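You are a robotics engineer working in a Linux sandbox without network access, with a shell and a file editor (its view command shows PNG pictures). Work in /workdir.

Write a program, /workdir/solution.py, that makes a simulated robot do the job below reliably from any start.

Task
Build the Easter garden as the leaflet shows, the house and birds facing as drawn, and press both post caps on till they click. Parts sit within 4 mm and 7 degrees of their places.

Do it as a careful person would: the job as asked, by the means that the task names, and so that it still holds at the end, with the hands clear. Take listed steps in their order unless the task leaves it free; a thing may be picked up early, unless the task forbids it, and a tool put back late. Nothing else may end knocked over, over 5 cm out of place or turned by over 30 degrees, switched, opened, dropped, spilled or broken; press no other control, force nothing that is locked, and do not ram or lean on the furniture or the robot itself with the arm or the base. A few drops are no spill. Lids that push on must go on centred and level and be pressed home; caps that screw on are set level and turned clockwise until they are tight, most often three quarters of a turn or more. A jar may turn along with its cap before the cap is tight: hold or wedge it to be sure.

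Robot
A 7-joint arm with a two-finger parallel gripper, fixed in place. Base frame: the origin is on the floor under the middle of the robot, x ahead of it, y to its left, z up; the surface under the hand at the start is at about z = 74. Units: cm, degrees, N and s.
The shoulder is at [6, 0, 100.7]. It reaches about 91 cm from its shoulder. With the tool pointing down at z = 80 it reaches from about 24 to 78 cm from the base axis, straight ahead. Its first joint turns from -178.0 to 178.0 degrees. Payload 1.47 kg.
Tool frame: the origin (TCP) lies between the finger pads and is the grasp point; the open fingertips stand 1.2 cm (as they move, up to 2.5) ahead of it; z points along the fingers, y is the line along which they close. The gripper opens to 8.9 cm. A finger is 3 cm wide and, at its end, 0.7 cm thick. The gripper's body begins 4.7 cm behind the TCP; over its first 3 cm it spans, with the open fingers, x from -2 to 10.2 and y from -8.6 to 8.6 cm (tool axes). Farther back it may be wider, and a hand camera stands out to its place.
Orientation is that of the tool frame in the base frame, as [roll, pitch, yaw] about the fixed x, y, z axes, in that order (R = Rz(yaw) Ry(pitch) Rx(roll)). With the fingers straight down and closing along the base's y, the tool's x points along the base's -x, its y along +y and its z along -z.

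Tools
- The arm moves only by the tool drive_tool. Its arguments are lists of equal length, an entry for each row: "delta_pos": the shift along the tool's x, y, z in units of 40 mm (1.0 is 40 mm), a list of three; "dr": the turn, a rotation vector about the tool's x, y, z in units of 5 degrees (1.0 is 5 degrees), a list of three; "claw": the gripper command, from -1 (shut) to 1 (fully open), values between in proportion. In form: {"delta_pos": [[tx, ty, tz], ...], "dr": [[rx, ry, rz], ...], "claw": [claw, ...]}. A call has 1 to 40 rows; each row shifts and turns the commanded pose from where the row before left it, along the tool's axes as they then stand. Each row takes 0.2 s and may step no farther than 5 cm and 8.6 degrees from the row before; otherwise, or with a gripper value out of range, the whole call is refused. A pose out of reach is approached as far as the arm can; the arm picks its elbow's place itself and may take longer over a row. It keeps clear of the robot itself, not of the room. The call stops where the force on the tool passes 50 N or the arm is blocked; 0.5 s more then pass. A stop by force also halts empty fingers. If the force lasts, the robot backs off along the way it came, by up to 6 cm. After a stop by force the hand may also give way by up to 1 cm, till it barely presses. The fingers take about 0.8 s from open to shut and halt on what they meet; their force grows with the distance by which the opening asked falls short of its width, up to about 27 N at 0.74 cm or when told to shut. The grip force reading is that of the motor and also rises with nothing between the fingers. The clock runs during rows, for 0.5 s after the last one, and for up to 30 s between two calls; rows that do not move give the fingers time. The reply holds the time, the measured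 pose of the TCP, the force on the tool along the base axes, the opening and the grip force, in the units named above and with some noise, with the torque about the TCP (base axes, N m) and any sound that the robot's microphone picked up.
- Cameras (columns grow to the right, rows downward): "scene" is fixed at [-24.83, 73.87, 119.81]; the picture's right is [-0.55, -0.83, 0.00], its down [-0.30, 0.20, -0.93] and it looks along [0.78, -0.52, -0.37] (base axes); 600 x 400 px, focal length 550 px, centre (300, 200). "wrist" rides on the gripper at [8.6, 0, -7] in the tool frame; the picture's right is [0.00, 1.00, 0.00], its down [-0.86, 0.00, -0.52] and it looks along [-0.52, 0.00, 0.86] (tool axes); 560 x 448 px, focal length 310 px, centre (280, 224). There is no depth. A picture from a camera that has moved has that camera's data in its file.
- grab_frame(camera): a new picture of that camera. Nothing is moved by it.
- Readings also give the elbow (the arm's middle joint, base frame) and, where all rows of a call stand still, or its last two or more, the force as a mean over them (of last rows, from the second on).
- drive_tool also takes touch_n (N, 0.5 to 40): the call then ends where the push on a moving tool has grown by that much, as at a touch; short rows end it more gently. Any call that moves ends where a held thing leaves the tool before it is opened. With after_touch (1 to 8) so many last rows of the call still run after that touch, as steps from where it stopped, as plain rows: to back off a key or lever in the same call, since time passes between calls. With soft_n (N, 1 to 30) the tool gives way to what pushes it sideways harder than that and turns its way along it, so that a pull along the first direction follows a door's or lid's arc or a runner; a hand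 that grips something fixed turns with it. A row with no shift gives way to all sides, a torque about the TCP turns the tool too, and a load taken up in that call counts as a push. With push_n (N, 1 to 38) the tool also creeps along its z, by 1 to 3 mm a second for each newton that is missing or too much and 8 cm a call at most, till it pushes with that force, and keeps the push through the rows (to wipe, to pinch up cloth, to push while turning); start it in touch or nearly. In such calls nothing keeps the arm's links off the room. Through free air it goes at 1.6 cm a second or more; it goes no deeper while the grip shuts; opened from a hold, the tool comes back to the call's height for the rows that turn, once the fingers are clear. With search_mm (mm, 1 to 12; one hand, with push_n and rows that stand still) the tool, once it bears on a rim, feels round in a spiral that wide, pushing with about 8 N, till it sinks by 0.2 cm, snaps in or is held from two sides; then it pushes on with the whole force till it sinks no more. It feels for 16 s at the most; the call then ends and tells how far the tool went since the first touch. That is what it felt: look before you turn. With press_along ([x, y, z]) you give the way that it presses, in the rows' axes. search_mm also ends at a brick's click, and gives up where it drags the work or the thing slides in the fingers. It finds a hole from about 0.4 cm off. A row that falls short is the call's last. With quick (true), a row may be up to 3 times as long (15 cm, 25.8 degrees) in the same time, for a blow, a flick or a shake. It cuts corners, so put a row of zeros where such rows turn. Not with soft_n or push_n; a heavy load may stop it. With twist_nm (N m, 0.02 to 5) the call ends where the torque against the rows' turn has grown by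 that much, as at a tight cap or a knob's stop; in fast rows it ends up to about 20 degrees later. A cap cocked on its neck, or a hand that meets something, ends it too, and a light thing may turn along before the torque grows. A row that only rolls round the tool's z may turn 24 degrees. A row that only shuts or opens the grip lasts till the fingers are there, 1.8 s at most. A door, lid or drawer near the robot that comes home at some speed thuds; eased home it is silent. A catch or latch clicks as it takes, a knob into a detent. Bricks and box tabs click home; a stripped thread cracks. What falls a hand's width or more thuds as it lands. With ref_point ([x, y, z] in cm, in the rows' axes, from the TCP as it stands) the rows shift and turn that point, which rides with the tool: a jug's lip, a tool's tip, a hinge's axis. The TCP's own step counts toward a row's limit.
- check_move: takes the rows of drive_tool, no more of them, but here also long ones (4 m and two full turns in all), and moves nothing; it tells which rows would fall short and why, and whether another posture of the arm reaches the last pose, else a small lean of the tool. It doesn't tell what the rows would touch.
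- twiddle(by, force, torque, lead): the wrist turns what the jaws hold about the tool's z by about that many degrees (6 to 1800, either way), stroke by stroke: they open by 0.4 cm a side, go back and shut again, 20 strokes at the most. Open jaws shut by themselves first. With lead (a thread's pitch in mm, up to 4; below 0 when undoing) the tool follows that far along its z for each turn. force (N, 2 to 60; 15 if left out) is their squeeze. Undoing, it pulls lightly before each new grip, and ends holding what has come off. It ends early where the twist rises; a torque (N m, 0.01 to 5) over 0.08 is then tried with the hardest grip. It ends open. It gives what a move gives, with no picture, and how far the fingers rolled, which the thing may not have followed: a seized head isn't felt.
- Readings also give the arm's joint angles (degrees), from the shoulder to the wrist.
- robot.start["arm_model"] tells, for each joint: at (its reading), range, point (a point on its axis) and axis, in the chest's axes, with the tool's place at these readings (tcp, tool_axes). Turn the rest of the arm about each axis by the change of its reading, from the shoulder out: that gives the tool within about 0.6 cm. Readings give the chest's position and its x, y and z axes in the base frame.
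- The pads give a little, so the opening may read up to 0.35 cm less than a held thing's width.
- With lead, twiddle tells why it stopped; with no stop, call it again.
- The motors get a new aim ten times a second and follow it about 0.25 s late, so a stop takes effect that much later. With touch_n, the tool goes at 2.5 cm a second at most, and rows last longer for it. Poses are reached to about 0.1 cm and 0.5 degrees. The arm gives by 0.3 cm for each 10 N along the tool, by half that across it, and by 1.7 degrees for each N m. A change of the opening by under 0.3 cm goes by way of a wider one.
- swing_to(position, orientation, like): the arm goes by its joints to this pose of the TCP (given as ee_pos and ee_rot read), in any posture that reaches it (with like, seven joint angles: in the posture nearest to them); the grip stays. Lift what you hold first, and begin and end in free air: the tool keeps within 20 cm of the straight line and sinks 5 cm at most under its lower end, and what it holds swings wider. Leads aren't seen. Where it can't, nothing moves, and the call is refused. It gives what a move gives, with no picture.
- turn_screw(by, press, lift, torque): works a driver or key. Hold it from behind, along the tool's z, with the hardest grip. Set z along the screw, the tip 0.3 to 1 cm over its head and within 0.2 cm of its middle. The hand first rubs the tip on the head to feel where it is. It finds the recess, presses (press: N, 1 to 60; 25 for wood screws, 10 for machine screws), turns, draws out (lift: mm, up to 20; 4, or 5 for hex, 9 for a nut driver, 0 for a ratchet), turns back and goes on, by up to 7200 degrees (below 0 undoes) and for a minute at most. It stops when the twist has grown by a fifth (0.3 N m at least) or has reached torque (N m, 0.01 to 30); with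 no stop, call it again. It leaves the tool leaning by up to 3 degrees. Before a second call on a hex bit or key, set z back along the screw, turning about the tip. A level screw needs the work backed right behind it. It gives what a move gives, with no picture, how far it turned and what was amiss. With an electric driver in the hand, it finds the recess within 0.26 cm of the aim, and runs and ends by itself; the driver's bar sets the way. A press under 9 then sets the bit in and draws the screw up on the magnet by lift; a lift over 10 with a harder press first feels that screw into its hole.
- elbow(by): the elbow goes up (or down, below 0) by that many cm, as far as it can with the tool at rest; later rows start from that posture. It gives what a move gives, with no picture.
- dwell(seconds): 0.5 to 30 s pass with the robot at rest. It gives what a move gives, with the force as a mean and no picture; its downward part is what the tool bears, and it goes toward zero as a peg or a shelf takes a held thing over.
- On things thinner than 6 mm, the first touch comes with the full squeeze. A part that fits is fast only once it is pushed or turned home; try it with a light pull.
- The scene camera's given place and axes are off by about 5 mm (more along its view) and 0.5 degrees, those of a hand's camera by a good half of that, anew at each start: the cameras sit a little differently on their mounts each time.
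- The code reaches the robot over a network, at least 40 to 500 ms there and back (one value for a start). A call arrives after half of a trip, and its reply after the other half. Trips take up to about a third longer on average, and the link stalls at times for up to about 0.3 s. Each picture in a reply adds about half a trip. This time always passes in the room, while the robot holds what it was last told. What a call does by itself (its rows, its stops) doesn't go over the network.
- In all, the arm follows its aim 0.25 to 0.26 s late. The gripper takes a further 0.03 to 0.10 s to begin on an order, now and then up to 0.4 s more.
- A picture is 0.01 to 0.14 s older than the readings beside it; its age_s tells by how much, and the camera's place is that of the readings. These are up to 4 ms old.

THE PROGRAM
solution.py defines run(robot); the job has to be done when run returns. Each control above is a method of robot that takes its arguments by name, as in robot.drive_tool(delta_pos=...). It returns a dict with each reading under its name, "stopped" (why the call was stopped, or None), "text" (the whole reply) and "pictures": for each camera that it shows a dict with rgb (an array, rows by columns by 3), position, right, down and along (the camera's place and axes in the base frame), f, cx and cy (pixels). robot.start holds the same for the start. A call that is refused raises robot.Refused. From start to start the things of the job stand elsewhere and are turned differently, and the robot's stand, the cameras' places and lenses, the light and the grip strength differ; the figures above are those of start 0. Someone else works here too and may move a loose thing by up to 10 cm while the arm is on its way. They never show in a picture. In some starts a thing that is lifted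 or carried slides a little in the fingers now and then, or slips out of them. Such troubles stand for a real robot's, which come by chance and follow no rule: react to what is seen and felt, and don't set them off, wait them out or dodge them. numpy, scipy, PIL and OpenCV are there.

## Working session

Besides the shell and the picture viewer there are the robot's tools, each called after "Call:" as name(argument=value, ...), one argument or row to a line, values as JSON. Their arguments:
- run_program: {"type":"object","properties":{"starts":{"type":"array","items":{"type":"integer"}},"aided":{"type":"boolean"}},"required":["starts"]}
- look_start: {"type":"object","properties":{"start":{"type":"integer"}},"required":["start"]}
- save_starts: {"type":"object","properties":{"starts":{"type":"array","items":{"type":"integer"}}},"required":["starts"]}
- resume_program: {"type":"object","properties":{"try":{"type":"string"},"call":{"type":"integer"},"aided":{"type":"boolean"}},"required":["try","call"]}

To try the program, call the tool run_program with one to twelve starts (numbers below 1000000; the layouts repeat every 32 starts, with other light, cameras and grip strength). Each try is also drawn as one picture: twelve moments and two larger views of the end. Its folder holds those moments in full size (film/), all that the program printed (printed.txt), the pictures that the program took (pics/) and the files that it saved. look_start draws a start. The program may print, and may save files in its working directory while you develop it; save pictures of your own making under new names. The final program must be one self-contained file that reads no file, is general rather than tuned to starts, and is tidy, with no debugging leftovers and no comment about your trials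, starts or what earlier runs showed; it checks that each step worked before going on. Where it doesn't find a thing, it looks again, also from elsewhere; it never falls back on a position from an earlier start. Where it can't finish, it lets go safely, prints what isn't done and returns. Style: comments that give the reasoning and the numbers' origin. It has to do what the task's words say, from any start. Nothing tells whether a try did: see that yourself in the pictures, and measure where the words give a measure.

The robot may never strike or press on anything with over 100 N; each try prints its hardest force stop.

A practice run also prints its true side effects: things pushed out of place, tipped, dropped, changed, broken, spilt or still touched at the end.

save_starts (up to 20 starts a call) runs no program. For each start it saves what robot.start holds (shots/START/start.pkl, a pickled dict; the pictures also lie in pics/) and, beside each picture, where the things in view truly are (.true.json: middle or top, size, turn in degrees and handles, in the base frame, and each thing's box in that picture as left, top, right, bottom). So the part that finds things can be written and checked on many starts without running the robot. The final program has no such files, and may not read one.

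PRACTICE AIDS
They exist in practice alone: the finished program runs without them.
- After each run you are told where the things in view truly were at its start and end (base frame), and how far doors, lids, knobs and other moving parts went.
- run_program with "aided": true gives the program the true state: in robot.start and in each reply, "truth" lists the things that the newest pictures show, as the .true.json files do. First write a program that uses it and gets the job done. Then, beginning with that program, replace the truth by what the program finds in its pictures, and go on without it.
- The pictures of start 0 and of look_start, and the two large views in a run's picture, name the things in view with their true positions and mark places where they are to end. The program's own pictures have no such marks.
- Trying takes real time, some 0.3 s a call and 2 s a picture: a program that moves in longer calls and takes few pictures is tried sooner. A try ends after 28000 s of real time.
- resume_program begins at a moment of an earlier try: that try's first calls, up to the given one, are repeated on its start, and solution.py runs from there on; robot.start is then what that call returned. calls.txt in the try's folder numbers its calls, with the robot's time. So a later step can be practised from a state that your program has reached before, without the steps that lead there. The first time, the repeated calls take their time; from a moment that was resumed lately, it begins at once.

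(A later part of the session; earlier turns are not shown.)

```bash
cd /workdir && awk 'length>120 {print FILENAME":"FNR": "length}' src/*.py | wc -l; cat src/a_geom.py src/b_kit.py
```

```text
80
import contextlib
import copy
import functools
import itertools
import re

import cv2
import numpy as np
from scipy.optimize import least_squares
from scipy.spatial import ConvexHull, cKDTree
from scipy.spatial.transform import Rotation

# ---------------------------------------------------------------------------------------------
# Poses (4 x 4 matrices, cm) and convex solids
# ---------------------------------------------------------------------------------------------

X_AXIS, Y_AXIS, UP = np.eye(3)


def unit(v):
    v = np.asarray(v, float)
    return v / np.maximum(np.linalg.norm(v, axis=-1, keepdims=True), 1e-12)


def turn(axis, degrees):
    return Rotation.from_rotvec(unit(axis) * np.radians(degrees)).as_matrix()


def turn_between(a, b):
    """The shortest rotation that takes direction a to direction b."""
    axis = np.cross(a, b)
    if np.linalg.norm(axis) < 1e-9:
        axis = np.cross(a, [0.6, 0.48, 0.64])
    return turn(axis, angle(a, b))


def angle(a, b):
    return np.degrees(np.arccos(np.clip((unit(a) * unit(b)).sum(-1), -1, 1)))


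def turn_size(Ra, Rb):
    return np.degrees(np.arccos(np.clip(((Ra * Rb).sum((-1, -2)) - 1) / 2, -1, 1)))


def all_around(count):
    """Directions spread evenly over the sphere."""
    z, a = 1 - (2 * np.arange(count) + 1) / count, np.arange(count) * np.pi * (3 - np.sqrt(5))
    return np.c_[np.sqrt(1 - z * z) * np.cos(a), np.sqrt(1 - z * z) * np.sin(a), z]


def pose(p=(0, 0, 0), R=None):
    T = np.eye(4)
    T[:3, 3] = p
    if R is not None:
        T[:3, :3] = R
    return T


def inv(T):
    return np.linalg.inv(T)


def apply(T, points):
    return np.asarray(points, float) @ T[:3, :3].T + T[:3, 3]


def shifted(T, by):
    return pose(T[:3, 3] + by, T[:3, :3])


def nudged(T, step, about):
    """T after the shift step[:3] and the turn step[3:] (radians) about a point."""
    R = Rotation.from_rotvec(step[3:]).as_matrix()
    return pose(about + step[:3] + R @ (T[:3, 3] - about), R @ T[:3, :3])


def difference(T, T0, about):
    """The step that nudges T0 to T; `about` is a point in their own frame."""
    return np.r_[apply(T, about) - apply(T0, about),
                 Rotation.from_matrix(T[:3, :3] @ T0[:3, :3].T).as_rotvec()]


class Solid:
    """The convex hull of some points, in one paint. A mark is only paint and has no bulk."""

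    def __init__(self, points, paint, mark=False):
        self.points = np.asarray(points, float)
        self.paint, self.mark = paint, mark
        hull = ConvexHull(self.points)
        self.volume, normals, inside = hull.volume, hull.equations[:, :3], self.points.mean(0)
        pyramids = self.points[hull.simplices] - inside
        self.balance = inside + np.average(pyramids.sum(1) / 4, axis=0, weights=np.abs(np.linalg.det(pyramids)))
        self.planes = np.unique(hull.equations.round(5), axis=0).astype(np.float32)
        self.middle = (self.points.min(0) + self.points.max(0)) / 2
        self.radius = np.linalg.norm(self.points - self.middle, axis=1).max()
        face, corner = np.nonzero(hull.neighbors > np.arange(len(hull.neighbors))[:, None])
        sides = np.stack([normals[face], normals[hull.neighbors[face, corner]]], 1)
        ends = np.stack([hull.simplices[face, (corner + k) % 3] for k in (1, 2)], 1)
        bend = angle(sides[:, 0], sides[:, 1])
        self.ends, self.sides, self.sharp = ends[bend > 0.5], sides[bend > 0.5], bend[bend > 0.5] > 50

    def distance(self, points):
        """Signed distance; beyond an edge or corner it reads too small, which is the safe side."""
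        return (points.astype(np.float32) @ self.planes[:, :3].T + self.planes[:, 3]).max(-1)

    def hit(self, origin, rays):
        """How far along each unit ray the solid begins (inf where it is missed)."""
        depth = np.full(len(rays), np.inf)
        to = self.middle - origin
        near = np.nonzero(to @ to - (rays @ to) ** 2 < self.radius ** 2)[0]
        if len(near):
            slope = rays[near].astype(np.float32) @ self.planes[:, :3].T
            slope[slope == 0] = 1e-9
            t = -(self.planes[:, :3] @ origin + self.planes[:, 3]).astype(np.float32) / slope
            enter = np.where(slope < 0, t, -np.inf).max(1)
            leave = np.where(slope > 0, t, np.inf).min(1)
            depth[near] = np.where((enter < leave) & (enter > 0), enter, np.inf)
        return depth


def box(xs, ys, zs):
    return np.array(list(itertools.product(xs, ys, zs)), float)


def block(wide, deep, z0, z1, x=0.0, y=0.0):
    return box((x - wide / 2, x + wide / 2), (y - deep / 2, y + deep / 2), (z0, z1))


def prism(outline_xz, y0, y1):
    return np.array([(x, y, z) for x, z in outline_xz for y in (y0, y1)], float)


def lathe(profile, x=0.0, y=0.0, sides=20):
    """A turned shape from (radius, z) pairs; the corners stand out by as much as the flats fall short."""
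    a = np.arange(sides) * 2 * np.pi / sides
    grow = 2 / (1 + np.cos(np.pi / sides))
    return np.array([(x + grow * r * np.cos(t), y + grow * r * np.sin(t), z)
                     for r, z in profile for t in (a if r > 1e-6 else a[:1])])


def ball(middle, radii, pitch=0.0, sides=20):
    a = np.linspace(0, np.pi, sides // 2 + 1)
    grow = 2 / (1 + np.cos(np.pi / sides))
    round_ = grow * lathe(zip(np.sin(a), np.cos(a)), sides=sides)
    return (round_ * radii) @ turn(Y_AXIS, pitch).T + middle


def cast(solids, origin, rays):
    """For each ray the distance to the first solid and that solid's index (-1 for none)."""
    depths = np.array([s.hit(origin, rays) for s in solids])
    depth = depths.min(0)
    return depth, np.where(np.isfinite(depth), depths.argmin(0), -1)


ROUND = 24  # so many turns stand for all those of a round part


class Model:
    """A rigid thing made of convex solids, in its own frame. It looks the same in `ways` turns about z."""

    def __init__(self, *solids, ways=1):
        self.ways, self.round = ways, ways == ROUND
        self.symmetries = [pose(R=turn(UP, 360 * k / ways)) for k in range(ways)]
        self.solids = [Solid(*s) for s in solids]
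        self.bulk = [s for s in self.solids if not s.mark]
        self.points = np.vstack([s.points for s in self.bulk])
        self.middle = (self.points.min(0) + self.points.max(0)) / 2
        self.radius = np.linalg.norm(self.points - self.middle, axis=1).max()
        self.paints = np.array([s.paint for s in self.solids] + [""])
        self.edges = np.concatenate([s.points[s.ends] for s in self.solids])
        self.sides = np.concatenate([s.sides for s in self.solids])
        self.sharp = np.concatenate([s.sharp for s in self.solids])
        self.core = max(self.bulk, key=lambda s: s.volume)
        self.balance = np.average([s.balance for s in self.bulk], axis=0, weights=[s.volume for s in self.bulk])
        self.corners = self.points[np.unique((self.points @ all_around(60).T).argmax(0))]

    def distance(self, points):
        return np.min([s.distance(points) for s in self.bulk], axis=0)

    def settled(self, R):
        """The attitude into which it rolls from R on level ground: its weight sinks as long as it can."""
        steps, up = unit(lathe([(0, 1), (0.02, 1), (0.07, 1)], sides=120)), R[2]  # of 0, 1 and 4 degrees, every way
        for _ in range(60):
            ups = steps @ turn_between(UP, up).T
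            up = ups[((self.balance - self.points) @ ups.T).max(0).argmin()]
        return turn_between(R @ (UP if up[2] > 0.995 else up), UP) @ R

    def aspects(self):
        """What shows from each of many sides: 80 surface points, their solids and the area they stand for."""
        sides, step = all_around(150), self.radius / 22
        grid = np.stack(np.meshgrid(*[np.arange(-22.0, 23) * step] * 2), -1).reshape(-1, 2)
        points, solids, areas = [], [], []
        for side in sides:
            origin = self.middle + 30 * self.radius * side
            rays = unit(self.middle + grid @ turn_between(UP, side)[:, :2].T - origin)
            depth, solid = cast(self.solids, origin, rays)
            hits = np.nonzero(solid >= 0)[0]
            some = hits[(np.arange(80) * 0.618 % 1 * len(hits)).astype(int)]
            points.append(origin + rays[some] * depth[some, None])
            solids.append(solid[some])
            areas.append(len(hits) * step ** 2)
        return sides, np.float32(points), np.array(solids), np.array(areas)

    def skin(self):
        """Points all over the surface."""
        return np.vstack([self.points, self.aspects[1].reshape(-1, 3)[::23]])


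# ---------------------------------------------------------------------------------------------
# The kit. Its sizes and paints were measured from camera pictures of the parts.
# The kit's frame lies on the mat under the middle of the rail: x runs along the fence to the
# right, y away from the robot. The plate's frame is the same, 15 cm farther back. A part's frame
# has its origin at the foot and z up.
# ---------------------------------------------------------------------------------------------

MAT_THICKNESS = 0.6
PLATE_AT = pose((0, 15, 0))
PLATE_TOP = 2.0
FENCE_Y = 5.6
POST_XS = (-12.0, 12.0)
PICKET_XS = (-8.5, -5.1, -1.7, 1.7, 5.1, 8.5)
TULIP_HOLES = {"red": (4.8, 1.2), "pink": (8.1, 1.2), "purple": (11.4, 1.2)}
HOUSE_HOLE, HEN_HOLE, EGG_HOLE = (-9.2, 0.2), (-0.8, 0.2), (9.6, -4.4)
CHICK_HOLES = ((-4.8, -4.8), (3.4, -4.6))
PEG = 1.1  # length of the pegs under the parts
SOCKET = 1.2  # depth of the holes, which pickets and stems go into fully
SMALL_PEG = block(0.78, 0.78, 0.05, PEG), "wood"  # its chamfered end doesn't show


def opening(wide, deep, z, x=0.0, y=0.0):
    return block(wide, deep, z - 0.01, z + 0.003, x, y), "hole", True


def plate_model():
    corner = 1.3
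    outline = [(sx * (14 - corner + corner * np.cos(a)), sy * (7.5 - corner + corner * np.sin(a)), z)
               for a in np.radians([0, 30, 60, 90]) for sx in (1, -1) for sy in (1, -1) for z in (0, PLATE_TOP)]
    return Model((outline, "green"),
                 *[opening(1.02, 1.02, PLATE_TOP, x, FENCE_Y) for x in POST_XS],
                 *[opening(1.83, 0.53, PLATE_TOP, x, FENCE_Y) for x in PICKET_XS],
                 *[(lathe([(0.31, PLATE_TOP - 0.01), (0.31, PLATE_TOP + 0.003)], *at, 12), "hole", True)
                   for at in TULIP_HOLES.values()],
                 opening(2.43, 1.23, PLATE_TOP, *HOUSE_HOLE),
                 *[opening(0.83, 0.83, PLATE_TOP, *at) for at in (HEN_HOLE, EGG_HOLE, *CHICK_HOLES)])


def egg_model():
    def radius(z):  # two half ellipses that meet at the widest place
        return 1.3 * np.sqrt(np.clip(1 - ((z - 2.49) / np.where(z < 2.49, 1.655, 1.94)) ** 2, 0, 1))

    a = np.linspace(0, np.pi / 2, 6)
    z = np.r_[2.49 - 1.655 * np.cos(a[:-1]), 2.49 + 1.94 * np.sin(a)]
    return Model(SMALL_PEG, (lathe(zip(radius(z), z)), "teal"),
                 *[(lathe([(radius(h) + 0.015, h) for h in (mid - 0.13, mid + 0.13)]), "white", True)
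                   for mid in (2.23, 3.09)], ways=4)


def house_model():
    arch = [(0.89 * np.cos(a), 3.1 + 0.89 * np.sin(a)) for a in np.linspace(0, np.pi, 7)]
    return Model((block(2.4, 1.2, 0, PEG), "wood"), (block(4.8, 4.0, PEG, 5.69), "cream"),
                 (block(1.0, 1.0, 5.69, 6.76), "wood"),
                 (prism(arch + [(-0.89, PEG + 0.02), (0.89, PEG + 0.02)], -2.02, -1.99), "brown", True))


def beak(x0, x1, z):
    return np.vstack([box((x0,), (-0.23, 0.23), (z - 0.22, z + 0.22)), (x1, 0, z)]), "orange"


def tulip_model(paint):
    return Model((lathe([(0.3, 0), (0.3, 5)], sides=12), "stem"),
                 (lathe([(0.35, 4.83), (0.77, 5.03), (1.02, 5.5), (1.075, 6), (1.03, 6.6), (0.9, 7.25)]), paint),
                 ways=ROUND)


PLATE = plate_model()
# A post is 1.6 cm square, but its rounded edges draw its outline in.
POST = Model((block(0.97, 0.97, 0.02, PEG + 0.02), "wood"), (block(1.54, 1.54, PEG + 0.02, 4.68), "white"),
             (lathe([(0.255, 4.68), (0.255, 6.35), (0.2, 6.5)], sides=12), "wood"), ways=4)
PICKET = Model((prism([(-0.9, 0), (0.9, 0), (-0.9, 6.6), (0.9, 6.6), (-0.1, 7.8), (0.1, 7.8)], -0.25, 0.25), "white"),
               ways=2)
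RAIL = Model((block(26, 1.7, 0, 0.8), "white"),
             *[opening(2.09, 0.83, z, x) for x in PICKET_XS for z in (0.8, 0.007)],
             *[opening(0.78, 0.78, z, x) for x in POST_XS for z in (0.8, 0.007)], ways=2)
RAIL.symmetries += [S @ pose((0, 0, 0.8), turn(X_AXIS, 180)) for S in RAIL.symmetries]  # either side may be up
CAP = Model((lathe([(0.68, 0), (0.876, 0.2), (1, 0.45), (1.01, 1.15), (0.97, 1.45), (0.835, 1.72), (0.59, 1.92), (0, 2)]),
             "blue"), (lathe([(0.3, -0.003), (0.3, 0.01)], sides=12), "hole", True), ways=ROUND)
HOUSE = house_model()
ROOF = Model((prism([(-3.1, 0), (3.1, 0), (-3.1, 0.39), (3.1, 0.39), (0, 2.76)], -2.4, 2.4), "red"), opening(1.03, 1.03, 0.007), ways=2)
TULIPS = {paint: tulip_model(paint) for paint in TULIP_HOLES}
HEN = Model(SMALL_PEG, (lathe([(0.86, PEG), (1.01, 1.755)], sides=16), "orange"),
            (ball((0, 0, 2.75), (1.99, 1.3, 1.43)), "white"), (ball((1.21, 0, 4.41), (0.88, 0.88, 1.28), 0, 16), "white"),
            (box((0.755, 1.68), (-0.14, 0.14), (5.3, 6.1)), "red"), beak(1.97, 2.62, 4.82),
            (np.vstack([prism([(-1, 4.09), (-1.81, 2.87)], -0.34, 0.34),
                        prism([(-2.26, 4.42), (-2.14, 4.65)], -0.28, 0.28)]), "white"),
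            *[(ball((1.62, y, 4.74), [0.13] * 3, 0, 6), "black", True) for y in (-0.65, 0.65)])
CHICK = Model(SMALL_PEG, (ball((0, 0, 2.28), (1.416, 1.416, 1.44)), "yellow"),
              (ball((0.24, 0, 4.36), [1.04] * 3, 0, 16), "yellow"), beak(1.2, 1.83, 4.32),
              *[(ball((-0.08, y, 2.62), (0.81, 0.2, 0.66), 9.5, 10), "yellow") for y in (-1.29, 1.29)],
              *[(ball((0.99, y, 4.74), [0.15] * 3, 0, 6), "black", True) for y in (-0.47, 0.47)])
EGG = egg_model()
NAMES = {POST: "post", PICKET: "picket", RAIL: "rail", CAP: "cap", HOUSE: "house", ROOF: "roof", HEN: "hen",
         CHICK: "chick", EGG: "egg", **{tulip: paint + " tulip" for paint, tulip in TULIPS.items()}}

HOLDER_TOP = 1.3
RACKED_POSTS = [(x, 6.5) for x in (-21.5, -28)]
RACKED_PICKETS = [(x, y) for y in (14, 21) for x in (-20.5, -25.5, -30.5)]
RAIL_REST = 0.8
TULIP_STANDS = [(x, 21.5) for x in (20.5, 26, 31.5)]
PEG_STANDS = [(21, 14), (28, 14), (33.8, 14), (32, 5.5)]
HOUSE_STAND = (23.5, 5.5)
TABLE_FRONT = -10.3
MAT = Model((box((-39, 39), (-7, 26), (-MAT_THICKNESS, 0)), "mat"))
HOLDERS = Model(*[(block(wide, deep, 0, HOLDER_TOP, x, y), "wood") for x, y, wide, deep in (
                    (-24.75, 6.5, 10.1, 2.6), (-25.5, 14, 14, 2), (-25.5, 21, 14, 2), (26, 21.5, 14.2, 2),
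                    (27.4, 14, 16.4, 2.6), (23.5, 5.5, 4.8, 3.6), (32, 5.5, 3.2, 2.6))],
                *[(block(1, 4.4, 0, RAIL_REST, x), "wood") for x in (-8.5, 8.5)],
                *[(lathe([(0.2, 0), (0.2, 0.6)], x, -1.5, 8), "wood") for x, _ in RACKED_POSTS],
                *[opening(0.82, 0.82, HOLDER_TOP, *at) for at in PEG_STANDS],
                opening(2.42, 1.22, HOLDER_TOP, *HOUSE_STAND))
# The leaflet leans back on a foot 19 cm deep; the wedge takes in every lean from 58 to 70 degrees.
LEAFLET = Model(([(x, y, z) for x in (-21, 21) for y, z in ((0, 0), (0, 0.3), (10.5, 28.5), (16.5, 26), (19.1, 0))], "white"))


def fingertip(gap):
    """How far the fingertips stand ahead of the TCP: the fingers swing on 5.5 cm links."""
    return np.sqrt(5.5 ** 2 - (gap / 2 - 0.9) ** 2) - 2.99


def finger_blocks(gap):
    """The corners of each finger and of its knuckle in the tool's frame, as the wrist camera shows them."""
    outlines = ((1.5, [(0, 0), (0.72, 0), (1.3, 1.9), (1.5, 4.3), (0, 4.3)]),
                (1.8, [(0.1, 4.2), (2.0, 4.2), (3.7, 6.2), (4.2, 8.5), (0.1, 7.0)]))
    return [np.array([(x, side * (gap / 2 + out), fingertip(gap) - back) for out, back in outline for x in (-half, half)])
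            for half, outline in outlines for side in (1, -1)]
```

```bash
cd /workdir && cat src/j_job.py
```

```text
# ---------------------------------------------------------------------------------------------
# The job
# ---------------------------------------------------------------------------------------------

class Step:
    """One part's place on the plate: its foot's pose there, and how deep it goes in."""

    def __init__(self, model, on_plate, depth):
        self.model, self.on_plate, self.depth = model, on_plate, depth
        self.part, self.seat = None, None  # the part that goes there, and how it stands once it does
        self.moves, self.clicks = 0, 0  # the moves spent on it, and the clicks heard before the first

    def seats(self, plate):
        return [Seat(plate, self.on_plate @ S, self.depth) for S in self.model.symmetries]


def leaflet_steps():
    """The steps in the leaflet's order."""
    def at(xy, z, facing=0):
        return pose((*xy, z), turn(UP, facing))

    pegged, socketed = PLATE_TOP - PEG, PLATE_TOP - SOCKET
    shoulder = pegged + 4.7  # of the posts; the pickets' tips stand 3 cm higher, the posts' pins 1.8 cm
    rows = ([(POST, at((x, FENCE_Y), pegged), PEG) for x in POST_XS]
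            + [(PICKET, at((x, FENCE_Y), socketed), SOCKET) for x in PICKET_XS]
            + [(RAIL, at((0, FENCE_Y), shoulder), 3.0)]
            + [(CAP, at((x, FENCE_Y), shoulder + 0.8), 1.0) for x in POST_XS]
            + [(HOUSE, at(HOUSE_HOLE, pegged), PEG), (ROOF, at(HOUSE_HOLE, pegged + 5.69), PEG)]
            + [(TULIPS[paint], at(hole, socketed), SOCKET) for paint, hole in TULIP_HOLES.items()]
            + [(HEN, at(HEN_HOLE, pegged), PEG)]  # looks to the right
            + [(CHICK, at(hole, pegged, -90), PEG) for hole in CHICK_HOLES]  # look to the front
            + [(EGG, at(EGG_HOLE, pegged), PEG)])
    return [Step(*row) for row in rows]


# The holders in which a part can be stood up for a new grasp: their holes, the depth, and the ways that it fits.
STANDS = {POST: (RACKED_POSTS, PEG, 4), PICKET: (RACKED_PICKETS, SOCKET, 2), HOUSE: ([HOUSE_STAND], PEG, 2),
          **{model: (PEG_STANDS, PEG, 4) for model in (HEN, CHICK, EGG)},
          **{model: (TULIP_STANDS, SOCKET, 12) for model in TULIPS.values()}}
STEADY = (ROOF, CAP, RAIL, HOUSE)  # these also stand on the bare mat


class Builder(Fitter):
    """Decides which move comes next, and starts over where one goes wrong."""

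    DETOUR = 4.0  # what a second grasp costs, on the scale of a move's costs
    RISKY = 9.0  # a grasp that costs more is both cramped and at the pads' rim
    MOVES = 10  # for one step; most take one or two

    def __init__(self, robot):
        super().__init__(robot)
        self.steps = leaflet_steps()
        self.troubles = (Setback, robot.Refused, ValueError)  # the last where a fit has too little to go on

    def free_spots(self, relief, start):
        """The two roomiest places on the mat: away from its edges, at an easy reach and not far from `start`."""
        kit = self.world.kit
        grid = apply(kit, box(np.arange(-32.0, 33), np.arange(-1.0, 20), (0,)))
        reach = np.linalg.norm((grid - self.router.kinematics.shoulder)[:, :2], axis=1)
        cost = -sum((relief.at(grid, margin) < kit[2, 3] + 0.05) * 1.0 for margin in (1.5, 2.5, 3.5, 4.5, 6.0))
        cost += 0.1 * (relief.at(grid, 10.0) - kit[2, 3]) + ((reach - 48) / 16) ** 2 + np.linalg.norm(grid - start, axis=1) / 40
        first = grid[cost.argmin()]
        return [first, grid[np.where(np.linalg.norm(grid - first, axis=1) > 10, cost, np.inf).argmin()]]

    def rests(self, model, R, relief, start, lift=0.0):
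        """Seats on the mat (or by `lift` over it) for a part in the attitude R, in every heading."""
        seats, kit = [], self.world.kit
        places, headings = self.free_spots(relief, start), range(0, 360, 30)
        if model is RAIL:  # it only has room along the mat, before or behind its rests
            askew = np.degrees(np.arctan2(R[:, 0] @ kit[:3, 1], R[:, 0] @ kit[:3, 0]))
            places, headings = apply(kit, [(0, -4.5, 0), (0, 4.5, 0)]), (-askew, 180 - askew)
        for rank, place in enumerate(places):
            for heading in headings:
                turned = turn(UP, heading) @ R
                T = pose(place - turned @ model.middle * [1, 1, 0] + (lift - (model.points @ turned[2]).min()) * UP, turned)
                if headroom(relief, T[None], model.skin, 0.7)[0] > -0.05:
                    seats.append(Seat(self.world.mat, inv(self.world.mat.T) @ T, 0, 0.5 * rank))
        return seats

    def stands(self, model, relief):
        holes, depth, ways = STANDS.get(model, ((), 0, 0))
        seats = [Seat(self.world.holders, pose((*hole, HOLDER_TOP - depth), turn(UP, 360 * k / ways)), depth)
                 for hole in holes for k in range(ways)]
        body = model.skin[model.skin[:, 2] > depth + 0.1]
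        return [seat for seat in seats if min(headroom(relief, seat.T[None], points, 0.4)[0] for points in (body, [depth * UP])) > -0.05]

    def grasps_on(self, part, relief, rough=False):
        grasps = Grasps.anyhow(part.model, part.T, relief, self.router, self.rng) if rough else Grasps.on(part.model, part.T)
        for tool in part.shunned:
            grasps.cost += 4 * (turn_size((part.T @ grasps.tools)[:, :3, :3], tool[:3, :3]) < 20)
        return grasps

    def plan(self, part, seats):
        """The next move toward the seats, or None."""
        model, relief = part.model, self.world.relief(part)
        grasps = self.grasps_on(part, relief)
        direct = plan_move(grasps, part.T, seats, relief, self.router)
        if direct and direct.cost < 2 * self.DETOUR:
            return direct
        if not (direct or plan_move(grasps, None, [Seat(part, np.eye(4))], relief, self.router)):
            return None  # it can't even be picked up
        # By way of a stand or a free spot; each is worth what the move from there to the seats would cost.
        lying = model.settled(part.T[:3, :3])
        attitudes = [lying] * int(lying[2, 2] < 0.99) + [np.eye(3)] * (model in STEADY)
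        stops = []
        for group in [self.stands(model, relief)] + [self.rests(model, R, relief, part.T[:3, 3]) for R in attitudes]:
            onward = Grasps.on(model, group[0].T) if group else None
            known = {}
            for stop in group:
                key = tuple(stop.T[:3, :3].round(2).ravel()) if stop.depth == 0 else tuple(stop.T[:3, 3 if model.round else slice(4)].round(2).ravel())
                if key not in known:
                    known[key] = plan_move(onward, stop.T, seats[::2 if model.round else 1], relief, self.router)
                if known[key]:
                    stop.cost += self.DETOUR + known[key].cost
                    stops.append(stop)
        detour = plan_move(grasps, part.T, stops, relief, self.router)
        return self.or_roughly(part, min(filter(None, (direct, detour)), key=lambda move: move.cost, default=None), False)

    def or_roughly(self, part, move, or_none=True):
        """The move, or a rough pinch that fetches the part into the open where that is much safer (or the only way)."""
        if not (move.risk > self.RISKY and not part.fetched if move else or_none):
            return move
        relief = self.world.relief(part)
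        stops = self.ways_down(part, relief) if part.fetched else self.rests(part.model, part.T[:3, :3], relief, part.T[:3, 3], 0.5)
        rough = plan_move(self.grasps_on(part, relief, rough=True), part.T, stops, relief, self.router)
        return rough if rough and not (move and move.risk < rough.risk + self.DETOUR) else move

    def ways_down(self, part, relief):
        """Seats on the mat that leave a part as upright as can be: it is laid down, or let go on an edge to tip over."""
        model, R = part.model, part.T[:3, :3]
        righting = np.cross(R[:, 2], UP) + 1e-3 * R[:, 1]
        turns = [(righting, a) for a in (0, 45, 65, 85, 105) if a < angle(R[:, 2], UP) + 15]
        stops, laid = [], []
        for axis, a in turns + [(way * R[:, 2], a) for way in (1, -1) for a in (60, 90)] * (not model.round):
            tipped, settled = turn(axis, a) @ R, model.settled(turn(axis, max(a - 12, 0)) @ R)  # 12 degrees to spare
            tilt = min(angle(settled[2], S[:3, 2]) for S in model.symmetries)
            known = any(angle(settled[2], other[2]) < 20 for other in laid)
            if tilt < 5 and model not in STEADY:
                continue
            laid.append(settled)
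            as_before = angle(settled[2], laid[0][2]) < 20
            for attitude, lift, cost in [(settled, 0, 0)] * (not known) + [(tipped, 0.4, 3)] * (not as_before):
                for stop in self.rests(model, attitude, relief, part.T[:3, 3], lift):
                    stop.cost += cost + tilt / 10 + as_before * (4 + 12 * part.fetched)
                    stops.append(stop)
        return stops

    def plan_aside(self, part):
        """Any move into the open, with a proper hold or else roughly."""
        relief = self.world.relief(part)
        stops = self.stands(part.model, relief) + self.ways_down(part, relief)
        return self.or_roughly(part, plan_move(self.grasps_on(part, relief), part.T, stops, relief, self.router))

    def clear_away(self, part):
        """Takes a part to a free spot. Tells whether the hand could get at it."""
        views = [] if part.carrier else self.locate(part)
        move = self.plan_aside(part)
        if move:
            self.pick(part, move, views)
            self.place(move)
        return bool(move)

    def parts_near(self, points, distance, but, built_in=()):
        """The loose parts, and those of the given models on the plate, that come so near to the points; nearest first."""
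        tree = cKDTree(points[:, :2])
        gaps = {p: tree.query(apply(p.T, p.model.skin)[:, :2])[0].min() for p in self.world.parts
                if p is not but and p.T is not None and (p.carrier is None or p.carrier is self.world.plate and p.model in built_in)}
        return sorted((p for p in gaps if gaps[p] < distance), key=lambda p: (p.carrier is not None, gaps[p]))

    def make_room(self, part):
        """Clears away what keeps the hand from a part, even if that was already built in."""
        fenced = any(p.model is RAIL and p.carrier is self.world.plate for p in self.world.parts)
        for other in self.parts_near(apply(part.T, part.model.skin), 8, part, [HEN, CHICK, EGG, *TULIPS.values()] + [PICKET] * (not fenced)):
            if self.clear_away(other) and self.clear_away(part):
                return
        part.put_off += 1
        raise Setback("the hand can't get at it")

    def advance(self, part, seats):
        """Makes one move for the sake of a step. Gives the seat if the part is now in it."""
        if any(self.clear_away(other) for other in self.parts_near(apply(seats[0].T, part.model.skin), 0.5, part)):
            return None
        views = [] if part.carrier is self.world.holders else self.locate(part)
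        nearest = min(seats, key=lambda seat: turn_size(seat.T[:3, :3], part.T[:3, :3]))
        shift, turned = differ(part.model, part.T, nearest.T)
        if shift < 0.3 and turned < 6:  # it only looked wrong, or has dropped in
            part.carrier = self.world.plate
            return nearest
        move = self.plan(part, seats)
        if not move and any(self.clear_away(other) for other in self.parts_near(apply(seats[0].T, part.model.skin), 5, part)):
            return None
        move = move or self.plan_aside(part)
        if not move:
            return self.make_room(part)
        self.pick(part, move, views)
        seat = self.place(move)
        return seat if seat.carrier is self.world.plate else None

    def confirm(self, part, seat):
        """Sees that a part stands in its seat and faces as drawn, and presses it home if it isn't."""
        if part.model.ways == 1 and not self.faces_right(part, seat):
            part.carrier = None
            raise Setback("it faces the wrong way")
        for force in (10, 20, None):
            height = self.standing(part, seat, [self.arm.look()])
            if height is None or height > self.HOME:
                height = self.standing(part, seat, self.views_of(apply(seat.T, part.model.corners), (20, 25), 2, 45, [part]))
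            if height is not None and height < self.HOME + 0.1 * (force is None):
                return
            if height is None or force is None:
                part.carrier = None
                raise Setback("it doesn't stand in its place")
            self.press(part, force)

    def click_on(self, cap, clicks):
        """Presses a cap until the microphone has heard more than so many clicks."""
        for force in (25, 33, 40):
            if self.arm.clicks == clicks:
                self.press(cap, force)
        if self.arm.clicks == clicks:
            raise Setback("it didn't click")

    def recover(self):
        """Gets the hand empty and into free air."""
        if self.part is None:
            return
        try:
            self.check_grip()
            model, relief = self.part.model, self.world.relief()
            stops = self.rests(model, model.settled(self.lay[:3, :3]), relief, self.arm.T[:3, 3])
            grasp = Grasps([inv(self.held)], [self.arm.gap], [self.arm.gap + 1.2], [0.0])
            move = plan_move(grasp, None, stops, relief, self.router)
            if move:
                self.place(move)
        except self.troubles as trouble:
            print(f"Setting it down: {trouble}.")
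        if self.part:  # as it is, straight down on a free spot, or else where the hand is
            relief = self.world.relief()
            on_spot = pose(self.free_spots(relief, self.arm.T[:3, 3])[0], self.arm.aim[:3, :3])
            with contextlib.suppress(*self.troubles):
                self.travel(raised(relief, on_spot, self.load()), relief)
            self.arm.rise(self.world.kit[2, 3] - self.arm.aim[2, 3], step=0.4, touch_n=3)
            self.let_go(self.arm.gap + 1.2, self.world.mat)

    def attempt(self, title, action, *arguments):
        """Tells whether an action went through. If it didn't, says why and empties the hand."""
        try:
            action(*arguments)
            return True
        except self.troubles as trouble:
            print(f"{title}: {trouble}.")
        self.recover()
        return False

    def is_done(self, step):
        return step.seat is not None and step.part.carrier is self.world.plate

    def work_on(self, step):
        """Spends one move on a step. A part that can't be had yields to its like, whose going may make room."""
        world = self.world
        if step.part is None:
            step.clicks = self.arm.clicks
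        taken = [other.part for other in self.steps if other is not step]
        step.part = min((p for p in world.parts if p.model is step.model and p not in taken),
                        key=lambda p: (p.put_off, p is not step.part, p.T is None))
        step.seat, step.moves = None, step.moves + 1
        seat = self.advance(step.part, step.seats(world.plate))
        if seat:
            self.confirm(step.part, seat)
            if step.model is CAP:
                self.click_on(step.part, step.clicks)
            step.seat = seat

    def inspect(self):
        """Looks the garden over once more, since a later move may have knocked an earlier part."""
        plate = self.world.plate
        views = self.views_of(apply(plate.T, PLATE.corners), (27, 32), 4, 35, self.world.things())
        for step in self.steps:
            height = self.standing(step.part, step.seat, views)
            if height is None or height > self.HOME + 0.1:
                print(f"The {step.part.name} needs a second look.")
                step.seat = None

    def build(self):
        """Tells whether the garden was finished."""
        if not any(self.attempt("Looking around", self.get_bearings) for _ in range(3)):
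            return False
        for inspected in (False, True):
            while (step := next((s for s in self.steps if not self.is_done(s)), None)):
                if step.moves == self.MOVES:
                    return False
                self.attempt("The " + NAMES[step.model], self.work_on, step)
            if not (inspected or any(self.attempt("The last look", self.inspect) for _ in range(3))):
                return False
        return True


def run(robot):
    builder = Builder(robot)
    finished = builder.build()
    builder.arm.rise(8)
    if finished:
        print("The garden is built, and both caps have clicked.")
    else:
        left = [NAMES[step.model] for step in builder.steps if not builder.is_done(step)]
        print(f"Not done: {', '.join(left) or 'the last look'}.")
```

Call:
run_program(
  starts=[17,18,19,20,21,22],
)

```text
start 17: the program ran to its end; ended at 1770 s after 972 calls; force stops 0; side effects: none; picture: runs/025_start17/film.png
truly, at the start (base frame, cm): fence picket middle [27.2, 67.5, 78.6], turned -45.0 degrees; fence picket middle [30.8, 64.0, 78.6], turned -45.0 degrees; fence picket middle [34.3, 60.5, 78.6], turned -45.0 degrees; fence picket middle [22.3, 62.6, 78.6], turned -45.0 degrees; fence picket middle [25.8, 59.0, 78.6], turned -45.0 degrees; fence picket middle [29.3, 55.5, 78.6], turned -45.0 degrees; fence post middle [18.7, 55.5, 78.0], turned -45.0 degrees; fence post middle [23.3, 50.9, 78.0], turned -45.0 degrees; fence rail middle [33.9, 31.1, 75.8], turned -45.0 degrees; hen house middle [54.8, 22.8, 78.1], turned -86.0 degrees; hen house roof middle [34.1, 20.6, 76.0], turned -116.0 degrees; wooden tulip middle [78.2, 29.9, 74.7], turned -86.0 degrees; wooden tulip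 middle [76.1, 19.4, 75.0], turned 66.0 degrees; wooden tulip middle [49.4, 10.5, 75.3], turned 28.0 degrees; wooden hen middle [59.7, 3.7, 77.7], turned -124.0 degrees; peg chick middle [72.9, 33.2, 75.4], turned -50.0 degrees
truly, at the end (base frame, cm): fence picket middle [54.6, 39.7, 79.3], turned 135.0 degrees; fence picket middle [52.2, 42.1, 79.3], turned 135.0 degrees; fence picket middle [49.8, 44.6, 79.3], turned -45.0 degrees; fence picket middle [47.4, 47.0, 79.3], turned -45.0 degrees; fence picket middle [45.0, 49.4, 79.3], turned -45.0 degrees; fence picket middle [42.6, 51.8, 79.3], turned -45.0 degrees; fence post middle [57.0, 37.3, 78.7], turned -44.0 degrees; fence post middle [40.1, 54.3, 78.7], turned -45.0 degrees; fence rail middle [48.6, 45.7, 80.6], turned -45.0 degrees; hen house middle [38.3, 48.5, 78.9], turned -45.0 degrees; hen house roof middle [38.3, 48.5, 82.6], turned -45.0 degrees; wooden tulip middle [48.9, 39.2, 79.0], turned 167.0 degrees; wooden tulip middle [51.2, 36.9, 79.0], turned -87.0 degrees; wooden tulip middle [53.5, 34.6, 79.0], turned -126.0 degrees; wooden hen middle [44.3, 42.3, 78.6], turned -45.0 degrees; peg chick middle [43.6, 36.0, 78.2], turned -45.0 degrees
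The cap: the fingers didn't get it.
The garden is built, and both caps have clicked.

start 18: the program ran to its end; ended at 572 s after 330 calls; force stops 0; side effects: none; picture: runs/025_start18/film.png
truly, at the start (base frame, cm): fence picket middle [34.3, 60.5, 78.6], turned -45.0 degrees; fence picket middle [37.8, 56.9, 78.6], turned -45.0 degrees; fence picket middle [41.4, 53.4, 78.6], turned -45.0 degrees; fence picket middle [29.3, 55.5, 78.6], turned -45.0 degrees; fence picket middle [32.9, 52.0, 78.6], turned -45.0 degrees; fence picket middle [36.4, 48.4, 78.6], turned -45.0 degrees; fence post middle [25.8, 48.4, 78.0], turned -45.0 degrees; fence post middle [30.4, 43.8, 78.0], turned -45.0 degrees; fence rail middle [41.0, 24.0, 75.8], turned -45.0 degrees; hen house middle [75.7, 1.7, 77.4], turned -48.0 degrees; hen house roof middle [60.1, -4.1, 76.0], turned 46.0 degrees; wooden tulip middle [72.3, 6.3, 75.3], turned -162.0 degrees; wooden tulip middle [80.8, 22.7, 75.1], turned -7.0 degrees; wooden tulip middle [70.9, 0.2, 75.1], turned -124.0 degrees; wooden hen middle [76.9, 14.7, 77.7], turned -25.0 degrees; peg chick middle [54.6, 5.3, 77.3], turned 149.0 degrees
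truly, at the end (base frame, cm): fence picket middle [34.3, 60.5, 78.6], turned -45.0 degrees; fence picket middle [37.8, 56.9, 78.6], turned -45.0 degrees; fence picket middle [41.4, 53.4, 78.6], turned -45.0 degrees; fence picket middle [29.4, 55.5, 78.6], turned -45.0 degrees; fence picket middle [32.9, 52.0, 78.6], turned -45.0 degrees; fence picket middle [48.1, 43.9, 76.8], turned 88.0 degrees; fence post middle [47.1, 47.1, 78.7], turned -45.0 degrees; fence rail middle [29.6, 39.3, 75.0], turned -29.0 degrees; hen house middle [75.7, 1.7, 77.4], turned -48.0 degrees; hen house roof middle [60.1, -4.1, 76.0], turned 46.0 degrees; wooden tulip middle [72.3, 6.4, 75.3], turned -162.0 degrees; wooden tulip middle [70.9, 0.2, 75.1], turned -124.0 degrees; wooden hen middle [76.9, 14.7, 77.7], turned -25.0 degrees; peg chick middle [54.6, 5.3, 77.3], turned 149.0 degrees; peg chick middle [62.4, 20.5, 77.3], turned -153.0 degrees; post cap middle [52.2, 11.3, 75.6], turned 57.0 degrees
The picket: the arm stopped: the held thing left the tool; the commanded pose is now the measured one.
Setting it down: it slipped out of the fingers.
The picket: the arm stopped: the held thing left the tool; the commanded pose is now the measured one.
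Setting it down: it slipped out of the fingers.
The picket: its pose stays unclear.
The picket: it isn't where it was.
The picket: the fingers didn't get it.
The picket: its pose stays unclear.
The picket: its pose stays unclear.
The picket: the fingers didn't get it.
Not done: picket, picket, picket, picket, picket, picket, rail, cap, cap, house, roof, red tulip, pink tulip, purple tulip, hen, chick, chick, egg.

start 19: the program ran to its end; ended at 1334 s after 788 calls; force stops 0; side effects: none; picture: runs/025_start19/film.png
truly, at the start (base frame, cm): fence picket middle [27.2, 67.5, 78.6], turned -45.0 degrees; fence picket middle [30.8, 64.0, 78.6], turned -45.0 degrees; fence picket middle [34.3, 60.5, 78.6], turned -45.0 degrees; fence picket middle [22.3, 62.6, 78.6], turned -45.0 degrees; fence picket middle [25.8, 59.0, 78.6], turned -45.0 degrees; fence picket middle [29.3, 55.5, 78.6], turned -45.0 degrees; fence post middle [18.7, 55.5, 78.0], turned -45.0 degrees; fence post middle [23.3, 50.9, 78.0], turned -45.0 degrees; fence rail middle [33.9, 31.1, 75.8], turned -45.0 degrees; hen house middle [39.7, 17.0, 78.0], turned -46.0 degrees; hen house roof middle [52.1, 8.6, 76.0], turned -28.0 degrees; wooden tulip middle [69.5, 20.9, 75.3], turned 52.0 degrees; wooden tulip middle [49.4, 2.5, 74.9], turned 122.0 degrees; wooden tulip middle [76.9, 29.2, 74.7], turned 85.0 degrees; wooden hen middle [82.7, 15.7, 77.1], turned -98.0 degrees; peg chick middle [76.2, 38.8, 76.7], turned 166.0 degrees
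truly, at the end (base frame, cm): fence picket middle [54.6, 39.7, 79.3], turned 135.0 degrees; fence picket middle [52.2, 42.1, 79.3], turned 135.0 degrees; fence picket middle [49.8, 44.5, 79.3], turned -45.0 degrees; fence picket middle [47.4, 46.9, 79.3], turned -45.0 degrees; fence picket middle [45.0, 49.3, 79.3], turned -45.0 degrees; fence picket middle [42.6, 51.7, 79.3], turned -45.0 degrees; fence post middle [57.1, 37.2, 78.7], turned -135.0 degrees; fence post middle [40.1, 54.3, 78.7], turned -45.0 degrees; fence rail middle [48.6, 45.8, 80.6], turned -45.0 degrees; hen house middle [38.3, 48.5, 78.9], turned -45.0 degrees; hen house roof middle [38.3, 48.5, 82.6], turned 135.0 degrees; wooden tulip middle [48.9, 39.2, 79.0], turned -153.0 degrees; wooden tulip middle [51.2, 36.9, 79.0], turned -168.0 degrees; wooden tulip middle [53.5, 34.5, 79.0], turned -160.0 degrees; wooden hen middle [44.3, 42.3, 78.6], turned -45.0 degrees; peg chick middle [43.6, 36.0, 78.2], turned -45.0 degrees
The garden is built, and both caps have clicked.

start 20: the program ran to its end; ended at 1425 s after 872 calls; force stops 0; side effects: none; picture: runs/025_start20/film.png
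truly, at the start (base frame, cm): fence picket middle [57.0, 8.5, 78.6], turned -90.0 degrees; fence picket middle [57.0, 3.5, 78.6], turned -90.0 degrees; fence picket middle [57.0, -1.5, 78.6], turned -90.0 degrees; fence picket middle [50.0, 8.5, 78.6], turned -90.0 degrees; fence picket middle [50.0, 3.5, 78.6], turned -90.0 degrees; fence picket middle [50.0, -1.5, 78.6], turned -90.0 degrees; fence post middle [42.5, 6.0, 78.0], turned -90.0 degrees; fence post middle [42.5, -0.5, 78.0], turned -90.0 degrees; fence rail middle [36.0, -22.0, 75.8], turned -90.0 degrees; hen house middle [53.9, -42.4, 78.1], turned -8.0 degrees; wooden tulip middle [45.4, -59.3, 75.3], turned -90.0 degrees; wooden tulip middle [30.9, -56.1, 75.2], turned 120.0 degrees; wooden tulip middle [57.4, -57.6, 75.3], turned 115.0 degrees; wooden hen middle [29.5, -17.8, 77.7], turned 89.0 degrees; peg chick middle [65.9, -53.2, 76.7], turned 170.0 degrees; peg chick middle [60.0, -45.0, 77.3], turned 96.0 degrees
truly, at the end (base frame, cm): fence picket middle [56.6, -30.5, 79.3], turned 90.0 degrees; fence picket middle [56.6, -27.1, 79.3], turned 90.0 degrees; fence picket middle [56.6, -23.7, 79.3], turned -90.0 degrees; fence picket middle [56.6, -20.3, 79.3], turned 90.0 degrees; fence picket middle [56.6, -16.9, 79.3], turned 90.0 degrees; fence picket middle [56.6, -13.5, 79.3], turned -90.0 degrees; fence post middle [56.6, -34.0, 78.7], turned -90.0 degrees; fence post middle [56.6, -10.0, 78.7], turned -90.0 degrees; fence rail middle [56.6, -22.0, 80.6], turned -90.0 degrees; hen house middle [51.2, -12.8, 78.9], turned -90.0 degrees; hen house roof middle [51.2, -12.8, 82.6], turned -90.0 degrees; wooden tulip middle [52.2, -26.8, 79.0], turned 156.0 degrees; wooden tulip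 middle [52.2, -30.1, 79.0], turned 178.0 degrees; wooden tulip middle [52.2, -33.4, 79.0], turned -172.0 degrees; wooden hen middle [51.2, -21.4, 78.6], turned -90.0 degrees; peg chick middle [46.2, -25.4, 78.2], turned -87.0 degrees
The chick: the arm stopped: the held thing left the tool; the commanded pose is now the measured one.
Setting it down: it slipped out of the fingers.
The chick: it slipped out of the fingers.
The chick: it sits too badly in the fingers.
The chick: it isn't where it was.
The garden is built, and both caps have clicked.

start 21: the program ran to its end; ended at 1861 s after 967 calls; force stops 0; side effects: none; picture: runs/025_start21/film.png
truly, at the start (base frame, cm): fence picket middle [27.2, 67.5, 78.6], turned -45.0 degrees; fence picket middle [30.8, 64.0, 78.6], turned -45.0 degrees; fence picket middle [34.3, 60.5, 78.6], turned -45.0 degrees; fence picket middle [22.3, 62.6, 78.6], turned -45.0 degrees; fence picket middle [25.8, 59.0, 78.6], turned -45.0 degrees; fence picket middle [29.3, 55.5, 78.6], turned -45.0 degrees; fence post middle [18.7, 55.5, 78.0], turned -45.0 degrees; fence post middle [23.3, 50.9, 78.0], turned -45.0 degrees; fence rail middle [33.9, 31.1, 75.8], turned -45.0 degrees; hen house middle [75.8, 36.8, 77.4], turned 49.0 degrees; hen house roof middle [45.1, 14.4, 76.0], turned 59.0 degrees; wooden tulip middle [74.3, 27.7, 75.0], turned 119.0 degrees; wooden tulip middle [71.9, 14.0, 75.1], turned -76.0 degrees; wooden tulip middle [58.7, 9.4, 75.3], turned -145.0 degrees; wooden hen middle [67.4, 5.9, 77.1], turned -59.0 degrees; peg chick middle [63.4, 25.0, 76.2], turned 73.0 degrees
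truly, at the end (base frame, cm): fence picket middle [54.6, 39.7, 79.3], turned 135.0 degrees; fence picket middle [52.1, 42.1, 79.3], turned 135.0 degrees; fence picket middle [49.7, 44.5, 79.3], turned -45.0 degrees; fence picket middle [47.3, 46.9, 79.3], turned -45.0 degrees; fence picket middle [45.0, 49.3, 79.3], turned -45.0 degrees; fence picket middle [42.5, 51.8, 79.3], turned -45.0 degrees; fence post middle [57.0, 37.2, 78.7], turned -45.0 degrees; fence post middle [40.1, 54.2, 78.7], turned -45.0 degrees; fence rail middle [48.6, 45.7, 80.6], turned -45.0 degrees; hen house middle [38.2, 48.4, 78.9], turned -45.0 degrees; hen house roof middle [38.2, 48.5, 82.6], turned 135.0 degrees; wooden tulip middle [48.8, 39.2, 79.0], turned -147.0 degrees; wooden tulip middle [51.2, 36.9, 79.0], turned -120.0 degrees; wooden tulip middle [53.5, 34.5, 79.0], turned -150.0 degrees; wooden hen middle [44.3, 42.3, 78.6], turned -45.0 degrees; peg chick middle [37.6, 41.6, 78.2], turned -45.0 degrees
The house: no way there.
Setting it down: no way there.
The chick: it didn't go in.
The chick: it sits too badly in the fingers.
The garden is built, and both caps have clicked.

start 22: the program ran to its end; ended at 1296 s after 762 calls; force stops 0; side effects: none; picture: runs/025_start22/film.png
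truly, at the start (base frame, cm): fence picket middle [52.0, 13.5, 78.6], turned -90.0 degrees; fence picket middle [52.0, 8.5, 78.6], turned -90.0 degrees; fence picket middle [52.0, 3.5, 78.6], turned -90.0 degrees; fence picket middle [45.0, 13.5, 78.6], turned -90.0 degrees; fence picket middle [45.0, 8.5, 78.6], turned -90.0 degrees; fence picket middle [45.0, 3.5, 78.6], turned -90.0 degrees; fence post middle [37.5, 11.0, 78.0], turned -90.0 degrees; fence post middle [37.5, 4.5, 78.0], turned -90.0 degrees; fence rail middle [31.0, -17.0, 75.8], turned -90.0 degrees; hen house middle [24.5, -29.0, 78.0], turned 28.0 degrees; wooden tulip middle [42.8, -61.1, 74.7], turned -135.0 degrees; wooden tulip middle [56.4, -57.0, 74.7], turned -86.0 degrees; peg chick middle [39.5, -46.5, 77.3], turned 162.0 degrees; peg chick middle [66.7, -50.7, 76.7], turned -142.0 degrees; garden egg middle [40.8, -35.7, 76.8], turned 42.0 degrees; post cap middle [34.7, -14.3, 75.6], turned -13.0 degrees
truly, at the end (base frame, cm): fence picket middle [51.7, -25.6, 79.3], turned 90.0 degrees; fence picket middle [51.7, -22.1, 79.3], turned 90.0 degrees; fence picket middle [51.7, -18.8, 79.3], turned 90.0 degrees; fence picket middle [51.6, -15.4, 79.3], turned 90.0 degrees; fence picket middle [51.7, -12.0, 79.3], turned 90.0 degrees; fence picket middle [51.6, -8.6, 79.3], turned 90.0 degrees; fence post middle [51.7, -29.1, 78.7], turned -90.0 degrees; fence post middle [51.6, -5.0, 78.7], turned -180.0 degrees; fence rail middle [51.7, -17.1, 80.6], turned -90.0 degrees; hen house middle [46.2, -7.9, 78.9], turned -90.0 degrees; hen house roof middle [46.3, -7.9, 82.6], turned -90.0 degrees; wooden tulip middle [47.2, -21.9, 79.0], turned 112.0 degrees; wooden tulip middle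 [47.3, -25.2, 79.0], turned -18.0 degrees; wooden tulip middle [47.3, -28.3, 79.0], turned -148.0 degrees; wooden hen middle [46.3, -16.4, 78.6], turned -90.0 degrees; peg chick middle [41.0, -12.3, 78.2], turned -91.0 degrees
The purple tulip: the arm stopped: the held thing left the tool; the commanded pose is now the measured one.
Setting it down: it slipped out of the fingers.
The garden is built, and both caps have clicked.
```

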